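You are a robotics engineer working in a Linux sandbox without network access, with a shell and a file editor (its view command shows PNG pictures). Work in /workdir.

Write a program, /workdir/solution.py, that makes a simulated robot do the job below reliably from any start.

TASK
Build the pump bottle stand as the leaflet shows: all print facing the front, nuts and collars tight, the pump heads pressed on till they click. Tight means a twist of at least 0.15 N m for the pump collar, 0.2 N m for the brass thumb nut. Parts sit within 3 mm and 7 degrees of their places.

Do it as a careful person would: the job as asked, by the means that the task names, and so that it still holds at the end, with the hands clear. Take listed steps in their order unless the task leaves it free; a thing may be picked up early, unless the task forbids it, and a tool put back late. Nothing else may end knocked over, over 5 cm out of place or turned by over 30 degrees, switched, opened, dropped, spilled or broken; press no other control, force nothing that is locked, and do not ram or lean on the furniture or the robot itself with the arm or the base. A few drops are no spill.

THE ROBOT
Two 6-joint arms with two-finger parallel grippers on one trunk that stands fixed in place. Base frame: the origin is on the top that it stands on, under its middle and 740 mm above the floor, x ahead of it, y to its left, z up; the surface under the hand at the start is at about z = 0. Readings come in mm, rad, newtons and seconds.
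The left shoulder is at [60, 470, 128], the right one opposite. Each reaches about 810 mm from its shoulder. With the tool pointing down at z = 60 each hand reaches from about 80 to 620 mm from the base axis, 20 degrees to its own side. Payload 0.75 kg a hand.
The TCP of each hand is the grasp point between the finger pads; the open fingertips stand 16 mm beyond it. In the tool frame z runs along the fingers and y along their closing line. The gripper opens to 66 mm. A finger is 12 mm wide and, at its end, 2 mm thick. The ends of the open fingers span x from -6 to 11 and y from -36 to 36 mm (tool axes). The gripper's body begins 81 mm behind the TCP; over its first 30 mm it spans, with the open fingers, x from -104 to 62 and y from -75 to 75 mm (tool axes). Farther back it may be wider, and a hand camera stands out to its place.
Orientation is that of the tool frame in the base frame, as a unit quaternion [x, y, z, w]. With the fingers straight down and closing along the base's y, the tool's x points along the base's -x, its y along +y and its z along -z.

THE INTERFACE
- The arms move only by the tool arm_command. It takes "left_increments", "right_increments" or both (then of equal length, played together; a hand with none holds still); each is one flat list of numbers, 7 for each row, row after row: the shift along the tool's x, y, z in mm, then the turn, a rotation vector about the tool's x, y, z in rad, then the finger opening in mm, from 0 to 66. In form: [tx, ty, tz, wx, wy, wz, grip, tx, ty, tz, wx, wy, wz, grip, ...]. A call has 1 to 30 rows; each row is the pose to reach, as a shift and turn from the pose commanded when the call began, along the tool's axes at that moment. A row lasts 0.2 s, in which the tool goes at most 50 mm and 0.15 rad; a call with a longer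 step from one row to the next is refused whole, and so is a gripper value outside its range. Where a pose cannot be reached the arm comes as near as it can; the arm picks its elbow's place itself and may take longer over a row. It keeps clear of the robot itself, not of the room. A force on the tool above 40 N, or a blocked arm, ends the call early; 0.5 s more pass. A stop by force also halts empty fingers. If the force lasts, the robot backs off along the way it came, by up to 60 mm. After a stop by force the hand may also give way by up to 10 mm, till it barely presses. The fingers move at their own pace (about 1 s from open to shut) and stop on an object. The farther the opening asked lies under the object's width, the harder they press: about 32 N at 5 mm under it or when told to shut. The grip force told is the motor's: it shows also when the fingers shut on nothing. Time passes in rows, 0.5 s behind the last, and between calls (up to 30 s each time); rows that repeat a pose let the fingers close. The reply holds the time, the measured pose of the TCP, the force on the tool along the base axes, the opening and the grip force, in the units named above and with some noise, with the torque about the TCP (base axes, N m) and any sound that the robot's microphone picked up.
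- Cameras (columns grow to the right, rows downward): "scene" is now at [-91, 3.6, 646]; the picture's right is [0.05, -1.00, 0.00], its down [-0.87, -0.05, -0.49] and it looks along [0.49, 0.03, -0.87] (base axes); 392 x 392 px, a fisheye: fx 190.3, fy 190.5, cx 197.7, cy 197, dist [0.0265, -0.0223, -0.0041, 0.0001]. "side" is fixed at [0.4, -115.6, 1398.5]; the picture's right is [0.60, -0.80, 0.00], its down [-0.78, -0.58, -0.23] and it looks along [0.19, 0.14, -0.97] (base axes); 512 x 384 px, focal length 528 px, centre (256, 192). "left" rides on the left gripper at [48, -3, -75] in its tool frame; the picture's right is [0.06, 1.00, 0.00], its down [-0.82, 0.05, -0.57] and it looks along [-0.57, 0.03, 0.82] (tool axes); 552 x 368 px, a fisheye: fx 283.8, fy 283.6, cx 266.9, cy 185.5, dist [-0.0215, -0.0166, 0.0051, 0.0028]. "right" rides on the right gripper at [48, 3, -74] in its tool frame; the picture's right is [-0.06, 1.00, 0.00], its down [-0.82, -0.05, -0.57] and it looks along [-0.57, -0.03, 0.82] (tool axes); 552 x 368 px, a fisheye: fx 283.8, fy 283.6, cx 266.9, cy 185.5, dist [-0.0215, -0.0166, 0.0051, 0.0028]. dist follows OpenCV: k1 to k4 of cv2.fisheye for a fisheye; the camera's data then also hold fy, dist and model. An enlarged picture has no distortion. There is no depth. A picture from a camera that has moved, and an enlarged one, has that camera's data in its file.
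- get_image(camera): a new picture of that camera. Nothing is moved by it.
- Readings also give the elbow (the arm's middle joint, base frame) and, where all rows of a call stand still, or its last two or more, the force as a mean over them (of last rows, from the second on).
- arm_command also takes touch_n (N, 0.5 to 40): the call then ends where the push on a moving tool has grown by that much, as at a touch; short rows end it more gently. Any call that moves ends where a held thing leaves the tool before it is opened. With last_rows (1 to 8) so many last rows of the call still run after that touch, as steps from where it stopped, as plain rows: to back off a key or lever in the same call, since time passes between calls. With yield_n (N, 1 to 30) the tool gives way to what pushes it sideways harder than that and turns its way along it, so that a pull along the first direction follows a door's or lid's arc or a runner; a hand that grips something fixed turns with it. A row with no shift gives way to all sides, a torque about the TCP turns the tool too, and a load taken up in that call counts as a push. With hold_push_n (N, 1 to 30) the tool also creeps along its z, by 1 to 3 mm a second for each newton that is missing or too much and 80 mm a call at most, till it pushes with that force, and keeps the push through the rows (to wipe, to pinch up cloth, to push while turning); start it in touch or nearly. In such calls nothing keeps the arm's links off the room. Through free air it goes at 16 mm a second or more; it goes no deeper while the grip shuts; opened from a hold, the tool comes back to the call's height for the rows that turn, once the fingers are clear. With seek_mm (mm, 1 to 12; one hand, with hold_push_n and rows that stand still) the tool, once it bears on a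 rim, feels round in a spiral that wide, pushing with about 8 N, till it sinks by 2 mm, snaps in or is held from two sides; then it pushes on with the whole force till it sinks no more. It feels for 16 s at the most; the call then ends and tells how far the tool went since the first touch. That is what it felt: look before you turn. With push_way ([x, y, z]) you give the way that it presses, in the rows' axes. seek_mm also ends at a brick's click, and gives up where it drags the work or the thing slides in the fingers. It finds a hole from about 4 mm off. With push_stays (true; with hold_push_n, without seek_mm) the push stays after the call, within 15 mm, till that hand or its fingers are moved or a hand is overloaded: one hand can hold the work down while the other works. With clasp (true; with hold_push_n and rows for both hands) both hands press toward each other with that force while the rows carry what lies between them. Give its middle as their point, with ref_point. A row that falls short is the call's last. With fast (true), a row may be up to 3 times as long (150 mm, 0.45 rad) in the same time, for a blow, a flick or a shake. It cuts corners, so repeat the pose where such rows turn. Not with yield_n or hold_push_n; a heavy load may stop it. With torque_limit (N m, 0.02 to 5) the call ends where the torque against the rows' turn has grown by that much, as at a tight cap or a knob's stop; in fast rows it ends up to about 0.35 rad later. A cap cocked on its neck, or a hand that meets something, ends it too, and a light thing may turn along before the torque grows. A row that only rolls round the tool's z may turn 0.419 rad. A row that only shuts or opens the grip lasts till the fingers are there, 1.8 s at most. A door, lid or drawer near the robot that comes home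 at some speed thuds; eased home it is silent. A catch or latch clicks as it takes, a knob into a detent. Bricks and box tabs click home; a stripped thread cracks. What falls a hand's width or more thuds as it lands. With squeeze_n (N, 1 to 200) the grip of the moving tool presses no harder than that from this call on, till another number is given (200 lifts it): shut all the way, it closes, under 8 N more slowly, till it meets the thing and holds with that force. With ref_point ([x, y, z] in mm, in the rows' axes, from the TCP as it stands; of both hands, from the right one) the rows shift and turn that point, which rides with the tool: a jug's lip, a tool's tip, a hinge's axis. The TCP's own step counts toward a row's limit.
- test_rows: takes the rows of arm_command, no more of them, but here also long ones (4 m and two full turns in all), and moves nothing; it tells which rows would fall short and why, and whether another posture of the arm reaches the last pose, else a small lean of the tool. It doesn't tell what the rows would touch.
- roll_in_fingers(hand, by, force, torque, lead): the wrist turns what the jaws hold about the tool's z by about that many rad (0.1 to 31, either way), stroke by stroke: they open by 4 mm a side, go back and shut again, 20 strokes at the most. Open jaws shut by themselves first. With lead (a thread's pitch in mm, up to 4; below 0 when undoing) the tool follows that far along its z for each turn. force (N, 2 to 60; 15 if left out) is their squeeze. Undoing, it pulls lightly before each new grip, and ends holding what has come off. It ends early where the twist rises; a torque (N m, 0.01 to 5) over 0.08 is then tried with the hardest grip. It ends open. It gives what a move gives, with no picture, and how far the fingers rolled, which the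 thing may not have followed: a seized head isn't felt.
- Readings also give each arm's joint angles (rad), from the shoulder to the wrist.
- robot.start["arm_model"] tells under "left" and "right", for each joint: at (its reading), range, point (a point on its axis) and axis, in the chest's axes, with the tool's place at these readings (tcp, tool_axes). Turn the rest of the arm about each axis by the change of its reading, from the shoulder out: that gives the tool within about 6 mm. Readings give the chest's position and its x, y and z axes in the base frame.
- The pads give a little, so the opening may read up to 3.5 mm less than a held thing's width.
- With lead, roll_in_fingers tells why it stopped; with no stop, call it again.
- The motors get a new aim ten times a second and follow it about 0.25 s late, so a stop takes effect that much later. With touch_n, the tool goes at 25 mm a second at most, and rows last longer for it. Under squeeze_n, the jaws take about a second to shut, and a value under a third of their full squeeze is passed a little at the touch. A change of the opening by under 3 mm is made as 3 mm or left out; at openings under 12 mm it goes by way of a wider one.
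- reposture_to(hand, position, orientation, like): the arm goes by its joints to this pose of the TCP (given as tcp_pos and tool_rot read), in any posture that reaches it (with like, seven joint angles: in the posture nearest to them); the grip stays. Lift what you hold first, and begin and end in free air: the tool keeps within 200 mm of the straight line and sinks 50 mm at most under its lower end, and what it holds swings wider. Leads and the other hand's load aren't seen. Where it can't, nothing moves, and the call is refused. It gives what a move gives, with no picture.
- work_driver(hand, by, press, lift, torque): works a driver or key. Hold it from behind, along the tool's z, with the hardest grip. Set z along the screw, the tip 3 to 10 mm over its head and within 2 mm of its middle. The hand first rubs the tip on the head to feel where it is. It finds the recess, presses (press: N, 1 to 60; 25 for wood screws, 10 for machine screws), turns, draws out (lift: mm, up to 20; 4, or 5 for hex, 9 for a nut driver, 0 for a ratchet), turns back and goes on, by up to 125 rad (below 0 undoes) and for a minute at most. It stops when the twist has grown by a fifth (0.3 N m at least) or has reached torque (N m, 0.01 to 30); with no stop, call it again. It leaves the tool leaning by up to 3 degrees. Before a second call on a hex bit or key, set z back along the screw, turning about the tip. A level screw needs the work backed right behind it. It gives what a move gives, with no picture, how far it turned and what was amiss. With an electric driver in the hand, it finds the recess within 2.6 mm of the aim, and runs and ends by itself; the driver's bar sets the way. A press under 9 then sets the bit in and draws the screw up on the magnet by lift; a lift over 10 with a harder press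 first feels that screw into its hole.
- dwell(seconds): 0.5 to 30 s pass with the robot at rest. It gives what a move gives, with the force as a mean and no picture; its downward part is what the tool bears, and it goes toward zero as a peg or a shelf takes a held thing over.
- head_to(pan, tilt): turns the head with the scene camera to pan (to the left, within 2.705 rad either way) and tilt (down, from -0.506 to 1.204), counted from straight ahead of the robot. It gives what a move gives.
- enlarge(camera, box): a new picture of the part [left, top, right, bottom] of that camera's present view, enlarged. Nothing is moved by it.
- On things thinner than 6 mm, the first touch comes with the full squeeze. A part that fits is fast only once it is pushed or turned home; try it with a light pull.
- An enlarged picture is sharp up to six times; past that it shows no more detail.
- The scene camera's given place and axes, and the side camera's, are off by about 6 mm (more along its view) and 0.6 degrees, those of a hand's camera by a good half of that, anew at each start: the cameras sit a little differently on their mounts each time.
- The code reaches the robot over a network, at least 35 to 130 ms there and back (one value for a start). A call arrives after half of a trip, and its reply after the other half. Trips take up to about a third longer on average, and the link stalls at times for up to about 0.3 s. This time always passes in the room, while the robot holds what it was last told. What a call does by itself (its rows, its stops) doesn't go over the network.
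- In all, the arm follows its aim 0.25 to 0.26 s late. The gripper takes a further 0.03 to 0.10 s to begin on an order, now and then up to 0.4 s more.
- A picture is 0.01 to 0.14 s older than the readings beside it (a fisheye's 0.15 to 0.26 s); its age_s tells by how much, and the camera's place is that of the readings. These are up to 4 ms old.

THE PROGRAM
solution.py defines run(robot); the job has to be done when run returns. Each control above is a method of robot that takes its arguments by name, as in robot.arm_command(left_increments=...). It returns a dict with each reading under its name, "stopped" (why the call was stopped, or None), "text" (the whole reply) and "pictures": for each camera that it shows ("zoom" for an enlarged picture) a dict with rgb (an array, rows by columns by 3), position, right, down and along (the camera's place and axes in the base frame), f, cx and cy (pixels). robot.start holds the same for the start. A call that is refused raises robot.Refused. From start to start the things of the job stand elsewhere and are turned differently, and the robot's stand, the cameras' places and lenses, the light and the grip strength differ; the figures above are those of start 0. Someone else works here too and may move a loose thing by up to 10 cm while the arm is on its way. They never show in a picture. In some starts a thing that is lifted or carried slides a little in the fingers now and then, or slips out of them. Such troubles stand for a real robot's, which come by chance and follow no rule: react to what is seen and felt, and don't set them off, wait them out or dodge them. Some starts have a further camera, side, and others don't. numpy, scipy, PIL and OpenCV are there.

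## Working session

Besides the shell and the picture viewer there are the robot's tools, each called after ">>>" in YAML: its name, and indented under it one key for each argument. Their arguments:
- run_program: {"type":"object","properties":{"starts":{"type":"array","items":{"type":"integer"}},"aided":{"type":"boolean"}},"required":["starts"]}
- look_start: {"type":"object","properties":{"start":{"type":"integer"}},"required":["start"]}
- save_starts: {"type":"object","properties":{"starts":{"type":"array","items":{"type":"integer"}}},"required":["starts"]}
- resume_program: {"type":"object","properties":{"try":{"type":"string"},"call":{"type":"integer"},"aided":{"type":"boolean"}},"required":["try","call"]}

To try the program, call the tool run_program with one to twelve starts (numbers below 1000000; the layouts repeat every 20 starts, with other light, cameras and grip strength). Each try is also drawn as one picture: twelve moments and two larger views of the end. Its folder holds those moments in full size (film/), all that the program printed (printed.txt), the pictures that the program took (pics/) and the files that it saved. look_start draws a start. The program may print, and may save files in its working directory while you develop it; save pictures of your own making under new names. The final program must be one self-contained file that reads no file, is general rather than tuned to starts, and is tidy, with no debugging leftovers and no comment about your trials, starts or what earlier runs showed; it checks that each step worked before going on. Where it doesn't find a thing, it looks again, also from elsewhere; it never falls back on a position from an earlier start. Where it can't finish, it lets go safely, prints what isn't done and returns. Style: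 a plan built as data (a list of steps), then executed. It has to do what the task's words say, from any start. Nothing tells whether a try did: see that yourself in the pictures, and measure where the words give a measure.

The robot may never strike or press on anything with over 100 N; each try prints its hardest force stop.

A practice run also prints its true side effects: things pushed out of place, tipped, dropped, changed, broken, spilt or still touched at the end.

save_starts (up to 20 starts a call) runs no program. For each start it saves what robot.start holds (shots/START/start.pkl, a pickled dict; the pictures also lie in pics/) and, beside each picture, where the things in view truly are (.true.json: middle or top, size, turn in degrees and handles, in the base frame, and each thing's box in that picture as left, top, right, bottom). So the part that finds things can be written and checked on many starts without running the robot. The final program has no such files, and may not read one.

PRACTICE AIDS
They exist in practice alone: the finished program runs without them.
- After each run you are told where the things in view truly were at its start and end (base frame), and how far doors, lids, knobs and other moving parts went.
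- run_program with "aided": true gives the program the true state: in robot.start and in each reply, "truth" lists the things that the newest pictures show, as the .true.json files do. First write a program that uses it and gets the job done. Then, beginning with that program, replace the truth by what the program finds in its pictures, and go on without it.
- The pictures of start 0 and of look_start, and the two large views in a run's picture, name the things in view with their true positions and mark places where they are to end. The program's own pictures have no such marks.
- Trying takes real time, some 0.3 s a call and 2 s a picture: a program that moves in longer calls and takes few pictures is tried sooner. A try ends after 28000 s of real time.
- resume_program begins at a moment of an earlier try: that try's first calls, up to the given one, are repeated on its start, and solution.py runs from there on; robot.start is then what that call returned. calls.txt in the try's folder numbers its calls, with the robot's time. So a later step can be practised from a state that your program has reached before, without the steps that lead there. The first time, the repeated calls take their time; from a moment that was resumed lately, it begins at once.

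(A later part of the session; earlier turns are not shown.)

View /workdir/pics/t.png

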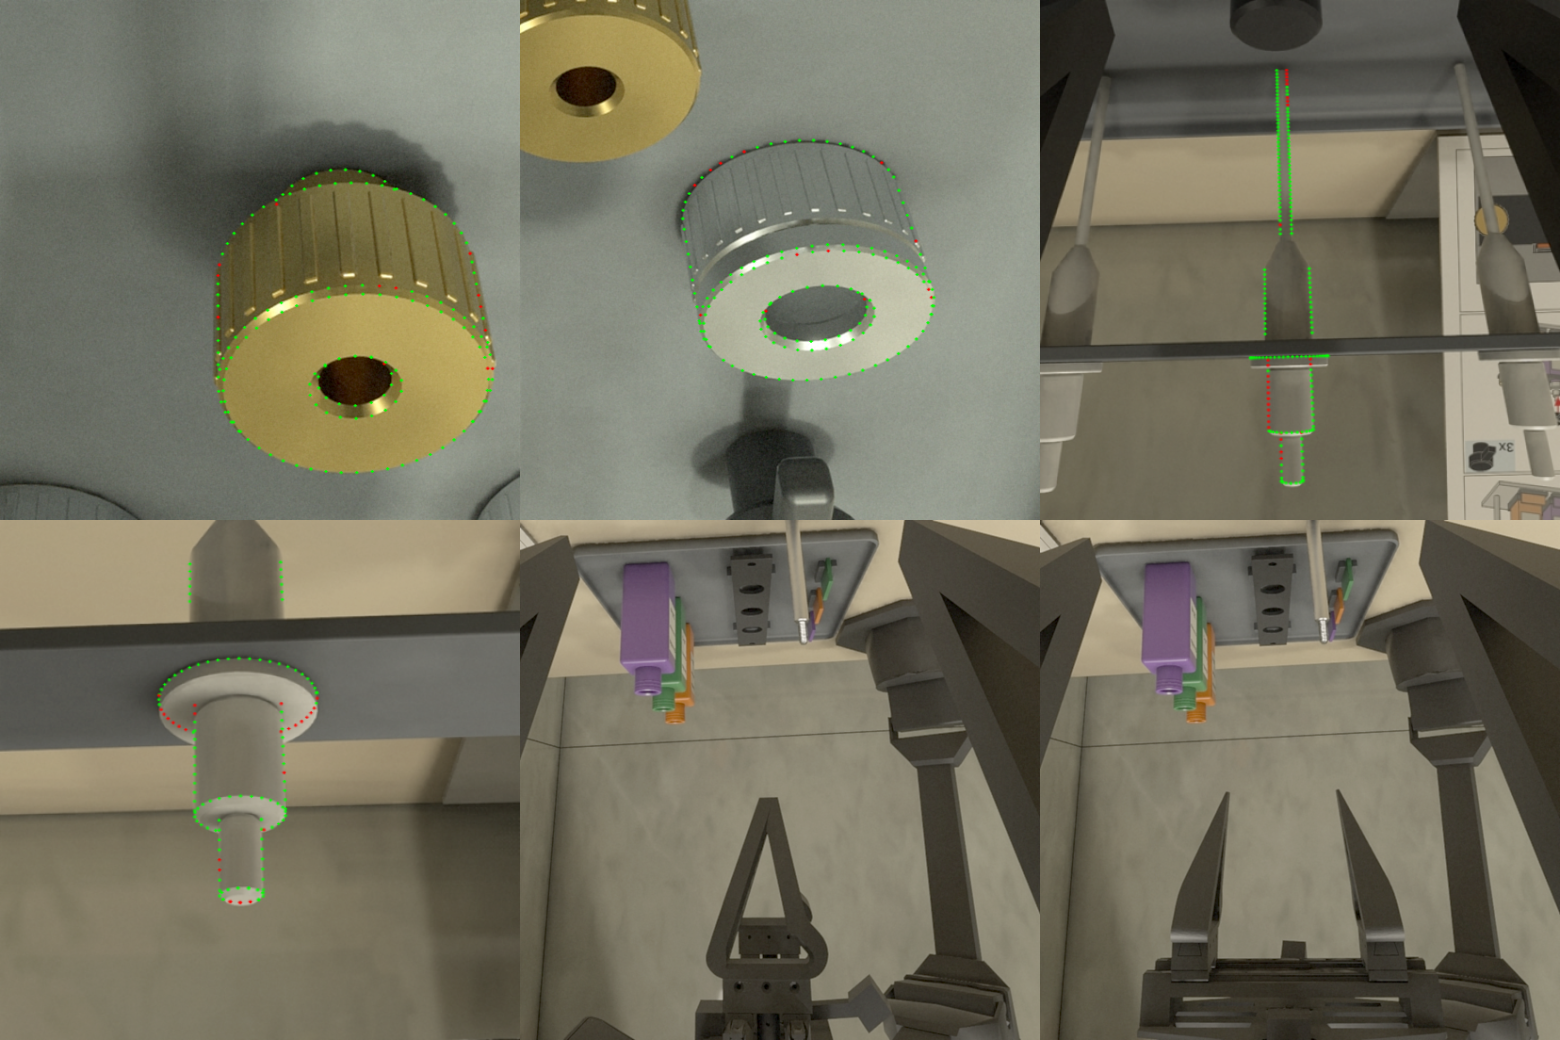

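```bash
cd /workdir; ls; ls src dev runs; wc -l src/*.py; cat src/p1_geometry.py src/p2_shape.py src/p3_parts.py
```

```text
dev
pics
runs
shots
solution.py
src
start0
dev:
__pycache__
ba.py
c1.py
c2.py
c3.py
c4.py
c5.py
f1.py
f2.py
f3.py
f4.py
f5.py
f6.py
f7.py
f8.py
k0.py
kin.py
lib.py
rig.py
tile.py
vis0.py
x0.py

runs:
002_start2
003_start2
004_start2
005_start3
005_start7
006_start14
007_start14
008_start2
009_start2
009_start25
010_start12
011_start13
012_start3

src:
p1_geometry.py
p2_shape.py
p3_parts.py
p4_view.py
p5_belief.py
p6_kin.py
p7_arm.py
p8_world.py
   83 src/p1_geometry.py
  112 src/p2_shape.py
  119 src/p3_parts.py
  132 src/p4_view.py
   68 src/p5_belief.py
   78 src/p6_kin.py
  128 src/p7_arm.py
  140 src/p8_world.py
  860 total
"""Builds the pump bottle stand with two arms.

Things are found by matching the edges of their known shapes against camera pictures.
One Kalman filter holds their poses together with the errors of the arms, so each picture
also calibrates the hand that took it. The job is the list PLAN at the end of this file.
Lengths are in mm, angles in rad, poses are 4 x 4 matrices.
"""
import itertools
import math
from collections import namedtuple

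import cv2
import numpy as np
from scipy.linalg import block_diag
from scipy.spatial import ConvexHull
from scipy.spatial.transform import Rotation

X, Y, Z = np.eye(3)
DEG = math.pi / 180


class Trouble(Exception):
    """A step, or one attempt at it, did not work."""


# ---------------------------------------------------------------- geometry

def norm(v):
    return np.linalg.norm(v, axis=-1)


def unit(v):
    return v / np.maximum(norm(v), 1e-12)[..., None]


def wrap(angle, period=2 * math.pi):
    return (angle + period / 2) % period - period / 2


def pose(rotation, place):
    T = np.eye(4)
    T[:3, :3], T[:3, 3] = rotation, place
    return T


def inv(T):
    return pose(T[:3, :3].T, -T[:3, :3].T @ T[:3, 3])


def apply(T, points):
    return np.asarray(points, float) @ T[:3, :3].T + T[:3, 3]


def turn(vector):
    """The pose that turns by a rotation vector."""
    return pose(cv2.Rodrigues(np.array(vector, float))[0], 0)


def flat(x=0.0, y=0.0, z=0.0, yaw=0.0):
    """A shift with a turn about z."""
    c, s = math.cos(yaw), math.sin(yaw)
    return pose([[c, -s, 0], [s, c, 0], [0, 0, 1]], [x, y, z])


def twist(six):
    return flat(*six[:3]) @ turn(six[3:])


def untwist(T):
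    return np.r_[T[:3, 3], Rotation.from_matrix(T[:3, :3]).as_rotvec()]


def yaw_of(T):
    return math.atan2(T[1, 0], T[0, 0])


def tilt_of(T):
    return math.acos(np.clip(T[2, 2], -1, 1))


def downward(x=0.0, y=0.0, z=0.0, yaw=0.0, lean=0.0):
    """A tool pointing down, its camera looking toward yaw; lean swings the fingers that way."""
    return flat(x, y, z, yaw) @ turn((math.pi - lean) * Y)


# ---------------------------------------------------------------- shapes

class Shape:
    """Sample points on the edges of a thing, and convex solids that hide what is behind them."""

    def __init__(self, step=2.0):
        self.step = step
        self.edges = np.zeros((0, 16))
        self.solids = []

    def _add(self, points, tangent, face1, face2, radius, crease, tone, sunk=0.0):
        parts = (points, tangent, face1, face2, [radius], [crease], [tone], [sunk])
        rows = [np.broadcast_to(p, (len(points), np.shape(p)[-1])) for p in parts]
        self.edges = np.vstack([self.edges, np.hstack(rows)])

    def line(self, a, b, face1, face2, radius=0.0, crease=True, tone=0):
        """The edge between two faces (given by their normals), rounded by radius.

        A crease also shows where both faces are seen. Tone -1 says that the thing is darker
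        than what lies beside its outline, +1 that it is lighter.
        """
        a, b = np.array(a, float), np.array(b, float)
        count = max(1, round(norm(b - a) / self.step))
        points = a + np.outer((np.arange(count) + 0.5) / count, b - a)
        self._add(points, unit(b - a), face1, face2, radius, crease, tone)

    def rim(self, middle, a, b, up=1, out=1, cut=0.0, **style):
        """A level rectangle of half sides a and b; out = -1 makes it the rim of a hole."""
        for side in (1, -1):
            for along, across, length, width in ((X, Y, a, b), (Y, X, b, a)):
                centre, half = middle + side * width * across, (length - cut) * along
                self.line(centre - half, centre + half, up * Z, out * side * across, **style)

    def solid(self, corners):
        self.solids.append(ConvexHull(corners).equations)

    def box(self, low, high):
        self.solid(list(itertools.product(*zip(low, high))))

    def block(self, low, high, radius=0.0, foot=True, **style):
        """A box with rounded edges."""
        low, high = np.array(low, float), np.array(high, float)
        middle, (a, b, c) = (low + high) / 2, (high - low) / 2 - radius
        for up in (1, -1) if foot else (1,):
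            self.rim(middle + up * c * Z, a, b, up, radius=radius, **style)
        for i, j in itertools.product((1, -1), repeat=2):
            corner = middle + [i * a, j * b, 0]
            self.line(corner - c * Z, corner + c * Z, i * X, j * Y, radius, **style)
        self.box(low + 0.3 * radius, high - 0.3 * radius)

    def lathe(self, profile, at=(0, 0), solid=True):
        """A round thing. The profile lists (radius, height, show) with the stuff on its right.

        In show, 'o' adds the outline at that corner, 'c' also its crease, and '|' the two
        sides of the stretch that follows. Holes count as filled, but their chamfers show.
        """
        centre = np.r_[at, 0.0]
        steps = np.diff([p[:2] for p in profile], axis=0)
        faces = unit(steps[:, ::-1] * [-1.0, 1.0])
        for i, (r, z, show) in enumerate(profile):
            if 'o' in show or 'c' in show:
                out = circle(max(12, round(2 * math.pi * r / self.step)))
                one, two = (f[0] * out + f[1] * Z for f in faces[i - 1:i + 1])
                self._add(centre + r * out + z * Z, np.cross(Z, out), one, two, 0, 'c' in show, 0,
                          sunk=max(0, steps[i][1]))
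            if i == len(steps):
                break
            r2, z2 = profile[i + 1][:2]
            if '|' in show:
                for side in (1, -1):
                    self.line(centre + z * Z, centre + z2 * Z, 0 * Z, side * Z, r)
            if solid and z2 < z:
                rings = r * circle(16) + z * Z, r2 * circle(16) + z2 * Z
                self.solid(centre + np.vstack(rings))

    def outline(self, eye):
        """The edge points that face the eye: place, tangent, outward direction and tone."""
        point, tangent, one, two = (self.edges[:, i:i + 3] for i in (0, 3, 6, 9))
        radius, crease, tone, sunk = self.edges[:, 12:].T
        sight = unit(eye - point)
        seen1, seen2 = (one * sight).sum(1), (two * sight).sum(1)
        rod = ~one.any(1)
        border = rod | ((seen1 > 0) != (seen2 > 0))
        shown = border | ((np.minimum(seen1, seen2) > 0.03) & (crease > 0))
        out = unit(np.cross(tangent, sight))
        out *= np.where(rod, two[:, 2], np.sign((out * (one + two)).sum(1) + 1e-9))[:, None]
        graze = np.minimum(radius / (norm(np.cross(tangent, eye - point)) + 1e-9), 0.9)[:, None]
        toward = unit(sight - tangent * (tangent * sight).sum(1)[:, None])
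        bulge = np.where(border[:, None], out * np.sqrt(1 - graze ** 2) + toward * graze,
                         unit(one + two))
        point = point + radius[:, None] * bulge
        shown[shown] = ~self.hides(eye, (point + np.outer(sunk, Z))[shown], -0.3)
        return point[shown], tangent[shown], out[shown], (tone * border)[shown]

    def hides(self, eye, points, margin):
        """Which points lie behind the solids, when these are grown by the margin."""
        hidden = np.zeros(len(points), bool)
        rays = points - eye
        for planes in self.solids:
            speed = rays @ planes[:, :3].T + 1e-12
            meet = (margin - planes[:, 3] - planes[:, :3] @ eye) / speed
            enter = np.where(speed < 0, meet, -np.inf).max(1)
            leave = np.where(speed > 0, meet, np.inf).min(1)
            hidden |= (enter < leave) & (leave > 0) & (enter < 1 - 0.5 / norm(rays))
        return hidden


def circle(count):
    angles = np.arange(count) * 2 * math.pi / count
    return np.c_[np.cos(angles), np.sin(angles), 0 * angles]


# ---------------------------------------------------------------- the parts

PITCH, POST_X, SLOT_Y = 62.0, 118.0, -38.0
PLATE_TOP, POCKET_TOP, SLOT_TOP, STUD_FOOT, STUD_TOP = 8.0, 22.0, 16.0, 108.0, 124.0


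def stand_shape():
    shape = Shape(step=4)
    shape.rim(PLATE_TOP * Z, 128.7, 47.0, cut=2)
    shape.box([-130, -48, 0], [130, 48, PLATE_TOP])
    for x in (-PITCH, 0, PITCH):
        for y, a, b, top in ((0, 25.6, 25.6, POCKET_TOP), (SLOT_Y, 26.5, 5.5, SLOT_TOP)):
            shape.rim(np.array([x, y, top]), a, b, cut=2, crease=False, tone=-1)
            for side in (1, -1):
                shape.box([x - a, y + side * b, 8], [x + a, y + side * (b - 3), top - 1])
                shape.box([x + side * a, y - b, 8], [x + side * (a - 3), y + b, top - 1])
        shape.rim(np.array([x, 0, POCKET_TOP - 1.3]), 22.55, 22.55, out=-1, cut=3, crease=False,
                  tone=-1)
    for x in (-POST_X, POST_X):
        shape.lathe([(0, STUD_TOP, ''), (1.9, STUD_TOP, 'c'), (2.85, STUD_TOP - 1.5, '|'),
                     (2.85, STUD_FOOT + 1, ''), (5, STUD_FOOT, '|'), (5, 20, '')], at=(x, 0))
    return shape


def finger_edges(opening):
    """The outline of the finger ends, in the tool's frame."""
    shape = Shape(step=1.5)
    for side in (1, -1):
        y = side * (opening / 2 - 0.18)
        near, far = np.array([8.46, y, 15.74]), np.array([-1.64, y, 15.74])
        back = near + 1.7 * side * Y
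        shape.line(near, far, Z, -side * Y, tone=-1)
        shape.line(far, far + 30 * np.array([-0.36, 0.10 * side, -1]), -X, -side * Y, tone=-1)
        shape.line(near, back, Z, X, tone=-1)
        shape.line(back, back + 35 * np.array([0.19, 0.47 * side, -1]), X, side * Y, tone=-1)
    return shape


def finger_solids(opening):
    """What the fingers hide, in the tool's frame."""
    shape = Shape()
    wedge = [(x, y, 16) for x in (-1.6, 8.5) for y in (0, 1.7)]
    wedge += [(x, y, -40) for x in (-22, 19) for y in (5.5, 28)]
    mount = list(itertools.product((-30, 27), (7, 45), (-75, -36)))
    for side, corners in itertools.product((1, -1), (wedge, mount)):
        shape.solid((np.array(corners) + opening / 2 * Y) * [1, side, 1])
    return shape


DIMS = dict(
    nut=dict(r=13., rt=12.2, h=22., ch=.8, z0=8., rb=7., ri=3.2, ci=.8),
    collar=dict(r=16., rt=15.2, ch=.8, ri=7.3, ci=.8),
    head=dict(r=12.5, z0=14.3, ch=1.5, rs=8., w=4., n0=17., n1=24., nl=34., nr=1.6),
    pump=dict(rf=12., hf=2., rc=6.5, hc=20., rs=3., hs=32., ch=.6, rh=7.5, hh=25., hk=35., rt=2.),
    bottle=dict(sh=100., rr=3.5, rn=12., ri=8.5, ci=1., lw=18., l0=37., l1=87., ch=.8),
    sign=dict(a=23., b=2., h=26., rr=.4),
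    bar=dict(a=128., b=19., h=5., rn=13.2, rp=4.2))


def nut_shape(d):
    shape = Shape(step=1.5)
    r, h, ch = d['r'], d['h'], d['ch']
    shape.lathe([(d['ri'], 0, ''), (d['ri'], h - d['ci'], 'c'), (d['ri'] + d['ci'], h, 'c'), (d['rt'], h, 'c'),
                 (r, h - ch, 'c|'), (r, d['z0'], 'o'), (d['rb'], d['z0'], '|'), (d['rb'], 0, 'o'), (0, 0, '')])
    return shape


def collar_shape(d):
    shape = Shape(step=2)
    r, h, ch = d['r'], 17, d['ch']
    shape.lathe([(d['ri'], 14, ''), (d['ri'], h - d['ci'], 'c'), (d['ri'] + d['ci'], h, 'c'), (d['rt'], h, 'c'),
                 (r, h - ch, 'c|'), (r, 0, 'o'), (0, 0, '')])
    return shape


def head_shape(d):
    shape = Shape(step=1.5)
    r, ch = d['r'], d['ch']
    shape.lathe([(0, 25, ''), (r - ch, 25, 'c'), (r, 25 - ch, 'c|'), (r, d['z0'], 'o'), (d['rs'], d['z0'], '|'),
                 (d['rs'], 0, 'o'), (0, 0, '')])
    shape.block([-d['w'], -d['nl'], d['n0']], [d['w'], -8, d['n1']], d['nr'], crease=False)
    return shape


def pump_shape(d):
    shape = Shape(step=1.5)
    shape.lathe([(0, d['hs'], ''), (d['rs'] - d['ch'], d['hs'], 'c'), (d['rs'], d['hs'] - d['ch'], 'o|'), (d['rs'], d['hc'], ''),
                 (d['rc'], d['hc'], 'c|'), (d['rc'], d['hf'], ''), (d['rf'], d['hf'], 'c|'), (d['rf'], 0, 'o'),
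                 (d['rh'], 0, '|'), (d['rh'], -d['hh'], ''), (d['rt'], -d['hk'], '|'), (d['rt'], d['hs'] - 132, '')])
    return shape


def bottle_shape(d):
    shape = Shape(step=3)
    shape.block([-22, -22, 0], [22, 22, d['sh']], d['rr'], crease=False)
    a, low, high = d['lw'], d['l0'], d['l1']
    for start, end in (((-a, low), (a, low)), ((-a, high), (a, high)), ((a, low), (a, high)), ((-a, low), (-a, high))):
        shape.line([start[0], -22, start[1]], [end[0], -22, end[1]], -Y, -Y)
    shape.step = 1.5
    shape.lathe([(d['ri'], 100, ''), (d['ri'], 122 - d['ci'], 'c'), (d['ri'] + d['ci'], 122, ''), (d['rn'] - d['ch'], 122, ''),
                 (d['rn'], 122 - d['ch'], 'o|'), (d['rn'], d['sh'], '')])
    return shape


def sign_shape(d):
    shape = Shape(step=1.5)
    shape.block([-d['a'], -d['b'], 0], [d['a'], d['b'], d['h']], d['rr'])
    return shape


def bar_shape(d):
    shape = Shape(step=4)
    shape.block([-d['a'], -d['b'], 0], [d['a'], d['b'], d['h']])
    shape.step = 2.5
    for x, r in ((-POST_X, d['rp']), (-PITCH, d['rn']), (0, d['rn']), (PITCH, d['rn']), (POST_X, d['rp'])):
        shape.lathe([(r, 0, ''), (r, d['h'], 'c'), (r + 1, d['h'], '')], at=(x, 0))
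    return shape
```

```bash
cd /workdir; cat src/p4_view.py src/p5_belief.py src/p6_kin.py
```

```text
# ---------------------------------------------------------------- pictures

class View:
    """One picture, with the camera's pose as read."""

    BINS = 8

    def __init__(self, picture, arm=None):
        self.arm = arm
        self.rgb = picture['rgb']
        self.light = ((self.rgb / 255.0) ** 2.2).astype(np.float32)
        self.size = np.array(self.rgb.shape[1::-1])
        self.focal = np.array([picture['f'], picture.get('fy', picture['f'])])
        self.centre = np.array([picture['cx'], picture['cy']]) - 0.5
        self.fisheye = picture.get('dist')
        self.T = camera_pose(picture)
        self.joints, self.opening = (arm.q, arm.opening) if arm else (None, None)
        self._maps = {}

    def project(self, points):
        """Pixels of points given in the camera's frame."""
        if self.fisheye is None:
            return self.centre + self.focal * points[..., :2] / np.maximum(points[..., 2:], 1e-3)
        off = np.maximum(norm(points[..., :2]), 1e-9)
        angle = np.arctan2(off, points[..., 2])
        angle = angle * np.polyval([*self.fisheye[::-1], 1], np.minimum(angle, 1.4) ** 2)
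        return self.centre + self.focal * points[..., :2] * (angle / off)[..., None]

    def inside(self, pixels):
        ok = np.all((pixels > 3) & (pixels < self.size - 4), axis=-1)
        return ok if self.fisheye is None else ok & (norm((pixels - self.centre) / self.focal) < 1)

    def colours(self, points):
        """The light at points given in the camera's frame."""
        column, row = np.clip(np.round(self.project(points)), 0, self.size - 1).astype(int).T
        return self.light[row.T, column.T]

    def crossings(self, pixels, normals, reach, tone):
        """Edges on short lines through the pixels: their offsets and strengths (0 to 1)."""
        along = np.arange(-reach - 1.5, reach + 1.51, 0.5)
        aside = np.arange(-1.5, 1.6)[:, None] * (normals[:, ::-1] * [1, -1])[:, None, None]
        grid = pixels[:, None, None] + along[:, None, None] * normals[:, None, None] + aside
        grid = grid.astype(np.float32).reshape(len(pixels), -1, 2)
        line = cv2.remap(self.light, grid, None, cv2.INTER_LINEAR, None, cv2.BORDER_REPLICATE)
        line = line.reshape(len(pixels), len(along), 4, 3).mean(2)
        slope = line[:, 4:] - line[:, :-4] + line[:, 3:-1] - line[:, 1:-3]
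        level = (line.mean(1, keepdims=True) + line.mean((1, 2), keepdims=True)) / 2
        steep = norm(slope / (level + 0.01))
        before, here, after = steep[:, :-2], steep[:, 1:-1], steep[:, 2:]
        shift = 0.5 * (before - after) / np.minimum(before - 2 * here + after, -1e-9)
        contrast = norm(slope / ((line[:, 4:] + line[:, :-4]) / 2 + 0.015))[:, 1:-1] / 3
        real = (here >= before) & (here > after) & (slope.sum(2)[:, 1:-1] * tone[:, None] <= 0)
        return along[3:-3] + 0.5 * np.clip(shift, -1, 1), real * np.clip(contrast / 0.25 - 0.2, 0, 1)

    def nearness(self, spread):
        """For each direction, how near each pixel is to an edge that runs that way."""
        if spread not in self._maps:
            image = np.log(cv2.GaussianBlur(self.light, (0, 0), 0.9) + 0.012)
            dx, dy = (cv2.Sobel(image, cv2.CV_32F, *d, scale=1 / 8) for d in ((1, 0), (0, 1)))
            flow = (dx * dx - dy * dy).mean(2) + 2j * (dx * dy).mean(2)
            steep = np.sqrt(np.abs(flow))
            crest = steep > 0.8 * cv2.dilate(steep, np.ones((3, 3)))
            strength = crest * np.clip(steep / 0.05 - 0.35, 0, 1)
            maps = []
            for way in np.arange(self.BINS) * 2 * math.pi / self.BINS:
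                match = np.clip(np.cos(np.angle(flow) - way) * 2.5 - 1.2, 0, 1)
                edges = (strength * match).astype(np.float32)
                wide = cv2.dilate(edges, np.ones((2 * spread + 1,) * 2))
                near = cv2.GaussianBlur(wide, (0, 0), 0.7 * spread)
                maps.append(near - 0.6 * cv2.blur(near, (12 * spread + 1,) * 2))
            self._maps[spread] = np.pad(np.array(maps)[:, 1:-1, 1:-1], ((0, 0), (1, 1), (1, 1)))
        return self._maps[spread]

    def samples(self, shape, seen, screens=()):
        """The visible edge points of a shape at the pose seen: points, pixels, normals, tones.

        Screens are (shape, pose in the camera) of other things that may stand in the way.
        """
        points, tangent, out, tone = shape.outline(inv(seen)[:3, 3])
        placed = apply(seen, points)
        keep = self.inside(self.project(placed)) & (placed[:, 2] > 5)
        for other, T in screens:
            keep[keep] = ~other.hides(inv(T)[:3, 3], apply(inv(T), placed[keep]), 0.8)
        points, pixels = points[keep], self.project(placed[keep])
        ahead = unit(self.project(apply(seen, points + 0.1 * tangent[keep])) - pixels)
        beside = self.project(apply(seen, points + 0.1 * out[keep])) - pixels
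        normals = ahead[:, ::-1] * [1, -1]
        normals *= np.where((normals * beside).sum(1) < 0, -1, 1)[:, None]
        return points, pixels, normals, tone[keep]

    def sweep(self, shape, seen, shifts, spread, screens=()):
        """How well the edges match when the shape is moved by each shift (camera frame)."""
        points, _, normals, _ = self.samples(shape, seen, screens)
        if len(points) < 10:
            return np.zeros(len(shifts))
        some = np.linspace(0, len(points) - 1, min(len(points), 90)).astype(int)
        ways = np.round(np.arctan2(*normals[some].T[::-1]) * self.BINS / math.pi).astype(int)
        placed = (apply(seen, points[some]) + shifts[:, None]).astype(np.float32)
        pixels = np.clip(self.project(placed) + 0.5, 0, self.size - 1).astype(int)
        return self.nearness(spread)[ways % self.BINS, pixels[..., 1], pixels[..., 0]].mean(1)

    def pull(self, shape, seen, blur, screens=()):
        """A function that tells, for a pose near seen, how the picture's edges pull on it.

        It gives the information matrix and the pull on a twist in the camera's frame, and the
        share of the edge points that lie on an edge.
        """
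        points, pixels, normals, tone = self.samples(shape, seen, screens)
        if len(points) < 10:
            return lambda T: (np.zeros((6, 6)), np.zeros(6), 0.0)
        offsets, strength = self.crossings(pixels, normals, round(2 + 1.6 * blur), tone)
        placed = apply(seen, points)
        moved = np.stack([self.project(placed + 0.01 * e) - pixels for e in (X, Y, Z)], 1)
        slope = (moved * normals[:, None]).sum(2) / 0.01
        slope = np.hstack([slope, np.cross(placed, slope)])

        def forces(T):
            gap = offsets - (normals * (self.project(apply(T, points)) - pixels)).sum(1)[:, None]
            vote = strength * np.exp(-0.5 * (gap / blur) ** 2)
            total = vote.sum(1) + 1e-9
            trust = total / (total + 0.25)
            weight = trust / blur ** 2 * min(1.0, 100 / len(points))
            return (slope.T @ (slope * weight[:, None]),
                    slope.T @ (weight * (vote * gap).sum(1) / total), (trust > 0.45).mean())
        return forces


def camera_pose(picture):
    u, _, vt = np.linalg.svd(np.array([picture['right'], picture['down'], picture['along']]).T)
    return pose(u @ vt, picture['position'])


# ---------------------------------------------------------------- what is known

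class Belief:
    """A Kalman filter over named blocks of small errors."""

    def __init__(self):
        self.blocks = {}
        self.mean = np.zeros(0)
        self.cov = np.zeros((0, 0))

    def reset(self, key, spread):
        """Forget all about a block and give it these standard deviations."""
        if key not in self.blocks:
            self.blocks[key] = np.arange(len(self.mean), len(self.mean) + len(spread))
            self.mean = np.r_[self.mean, np.zeros(len(spread))]
            self.cov = block_diag(self.cov, np.eye(len(spread)))
        self.fade(key, 0.0, spread)

    def fade(self, key, kept, noise):
        """Keep a share of what is known about a block, and add noise."""
        i = self.blocks[key]
        self.mean[i] *= kept
        self.cov[i] *= kept
        self.cov[:, i] *= kept
        self.cov[i, i] += np.square(noise)

    def __getitem__(self, key):
        return self.mean[self.blocks[key]]

    def slopes(self, predict, keys):
        """The predicted pose, and how it twists with each error in these blocks."""
        T = predict()
        slopes = np.zeros((6, len(self.mean)))
        for i in np.concatenate([self.blocks[key] for key in keys]):
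            self.mean[i] += 1e-4
            change = predict() @ inv(T)
            self.mean[i] -= 1e-4
            spin = (change - change.T)[[2, 0, 1], [1, 2, 0]] / 2
            slopes[:, i] = np.r_[change[:3, 3], spin] / 1e-4
        return T, slopes

    def fit(self, predict, keys, pull, start, blurs):
        """Pull the predicted pose onto the edges of a picture; nothing is kept yet.

        Gives the new mean and covariance, the share of matched edge points, and the surprise
        (the size of the change in standard deviations).
        """
        prior, T = self.mean.copy(), start
        for blur in blurs:
            forces = pull(T, blur)
            base, slopes = self.slopes(predict, keys)
            gain = self.cov @ slopes.T
            stiffness = np.linalg.inv(slopes @ gain)
            for _ in range(5):
                info, force, share = forces(T)
                change = untwist(T @ inv(base)) + slopes @ (self.mean - prior)
                step = np.linalg.solve(info + stiffness, force - stiffness @ change)
                T, change = twist(step) @ T, change + step
            self.mean = prior + gain @ stiffness @ change
        mean, self.mean = self.mean, prior
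        learnt = stiffness - stiffness @ np.linalg.solve(info + stiffness, stiffness)
        cov = self.cov - gain @ learnt @ gain.T
        return Fit(mean, (cov + cov.T) / 2, share, math.sqrt(change @ stiffness @ change), T)


Fit = namedtuple('Fit', 'mean cov share surprise seen')


# ---------------------------------------------------------------- the arms

UPPER_ARM, FOREARM, HAND = np.array([59.55, 300.0]), 300.0, 199.7
MOUNTS = {'left': [48.3, -2.8, -74.95, -0.4900, -0.4614, 1.4595],
          'right': [48.35, 2.85, -75.57, -0.4688, -0.4980, 1.5740]}


class Linkage:
    """The kinematics of one arm, as read and as it truly is."""

    OFFSET = np.array([0.02, 0.012, 0.012, 0.04, 0.04, 0.04])
    WANDER = np.array([0.0007, 0.001, 0.001, 0.0015, 0.0015, 0.0015])
    WANDER_WAY = 0.8
    BEND = np.array([0.0, -0.027, 0.0])

    def __init__(self, name, belief):
        self.name, self.belief = name, belief
        self.side = 1 if name == 'left' else -1
        self.shoulder = np.array([60.0, 470.0 * self.side, 128.0])
        self.mount = twist(np.array(MOUNTS[name]))
        self.keys = [(name, what) for what in ('offset', 'wander', 'bend', 'mount')]
        spreads = self.OFFSET, self.WANDER, [0.006] * 3, [2.5, 2.5, 3.5] + [0.006] * 3
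        for key, spread in zip(self.keys, spreads):
            belief.reset(key, spread)
        self.calibrated_at = np.zeros(6)

    def frames(self, q):
        """Elbow, wrist and tool at the joint angles q."""
        elbow = (flat(*self.shoulder, q[0]) @ turn(q[1] * Y)
                 @ flat(UPPER_ARM[0], 0, UPPER_ARM[1]) @ turn(q[2] * Y))
        wrist = elbow @ flat(0, 0, FOREARM, q[3]) @ turn(q[4] * Y)
        return elbow, wrist, wrist @ flat(0, 0, HAND, q[5])

    def pose_for(self, q):
        return self.frames(q)[2]

    def joints_for(self, T):
        """The elbow-up joint angles for a pose of the tool."""
        to_wrist = apply(T, -HAND * Z) - self.shoulder
        span, upper = norm(to_wrist), norm(UPPER_ARM)
        if not 100 < span < upper + FOREARM:
            raise Trouble('the pose is out of reach')
        heading = math.atan2(to_wrist[1], to_wrist[0])
        slope = math.atan2(norm(to_wrist[:2]), to_wrist[2])
        lift = slope - math.acos((upper ** 2 + span ** 2 - FOREARM ** 2) / (2 * upper * span))
        lift -= math.atan2(*UPPER_ARM)
        fore = slope + math.acos((FOREARM ** 2 + span ** 2 - upper ** 2) / (2 * FOREARM * span))
        R = inv(flat(yaw=heading) @ turn(fore * Y)) @ T
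        return np.array([heading, lift, fore - lift, math.atan2(R[1, 2], R[0, 2]), tilt_of(R),
                         math.atan2(R[2, 1], -R[2, 0])])

    def errors(self, q):
        """True joint angles minus read ones: offsets, a wandering part, bending by weight."""
        offset, wander, bend = (self.belief[key] for key in self.keys[:3])
        upper, fore, hand = np.sin(np.cumsum(q[[1, 2, 4]]) + [0.2, 0, 0])
        load = [0.5 * upper + 0.4 * fore + 0.1 * hand, 0.4 * fore + 0.1 * hand, 0.3 * hand]
        errors = offset + wander
        errors[[1, 2, 4]] += (bend + self.BEND) * load
        return errors

    def true_pose(self, q):
        return self.pose_for(q + self.errors(q))

    def true_mount(self):
        return self.mount @ twist(self.belief[self.keys[3]])

    def joints_to_reach(self, T):
        """The readings at which the tool truly is at T."""
        true = self.joints_for(T)
        return true - self.errors(true - self.errors(true))

    def age_calibration(self, q):
        """Let the wandering errors fade by the way that the joints have gone."""
        kept = math.exp(-(norm(q - self.calibrated_at) + 0.01) / self.WANDER_WAY)
        self.belief.fade(self.keys[1], kept, self.WANDER * math.sqrt(1 - kept ** 2))
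        self.calibrated_at = q
```

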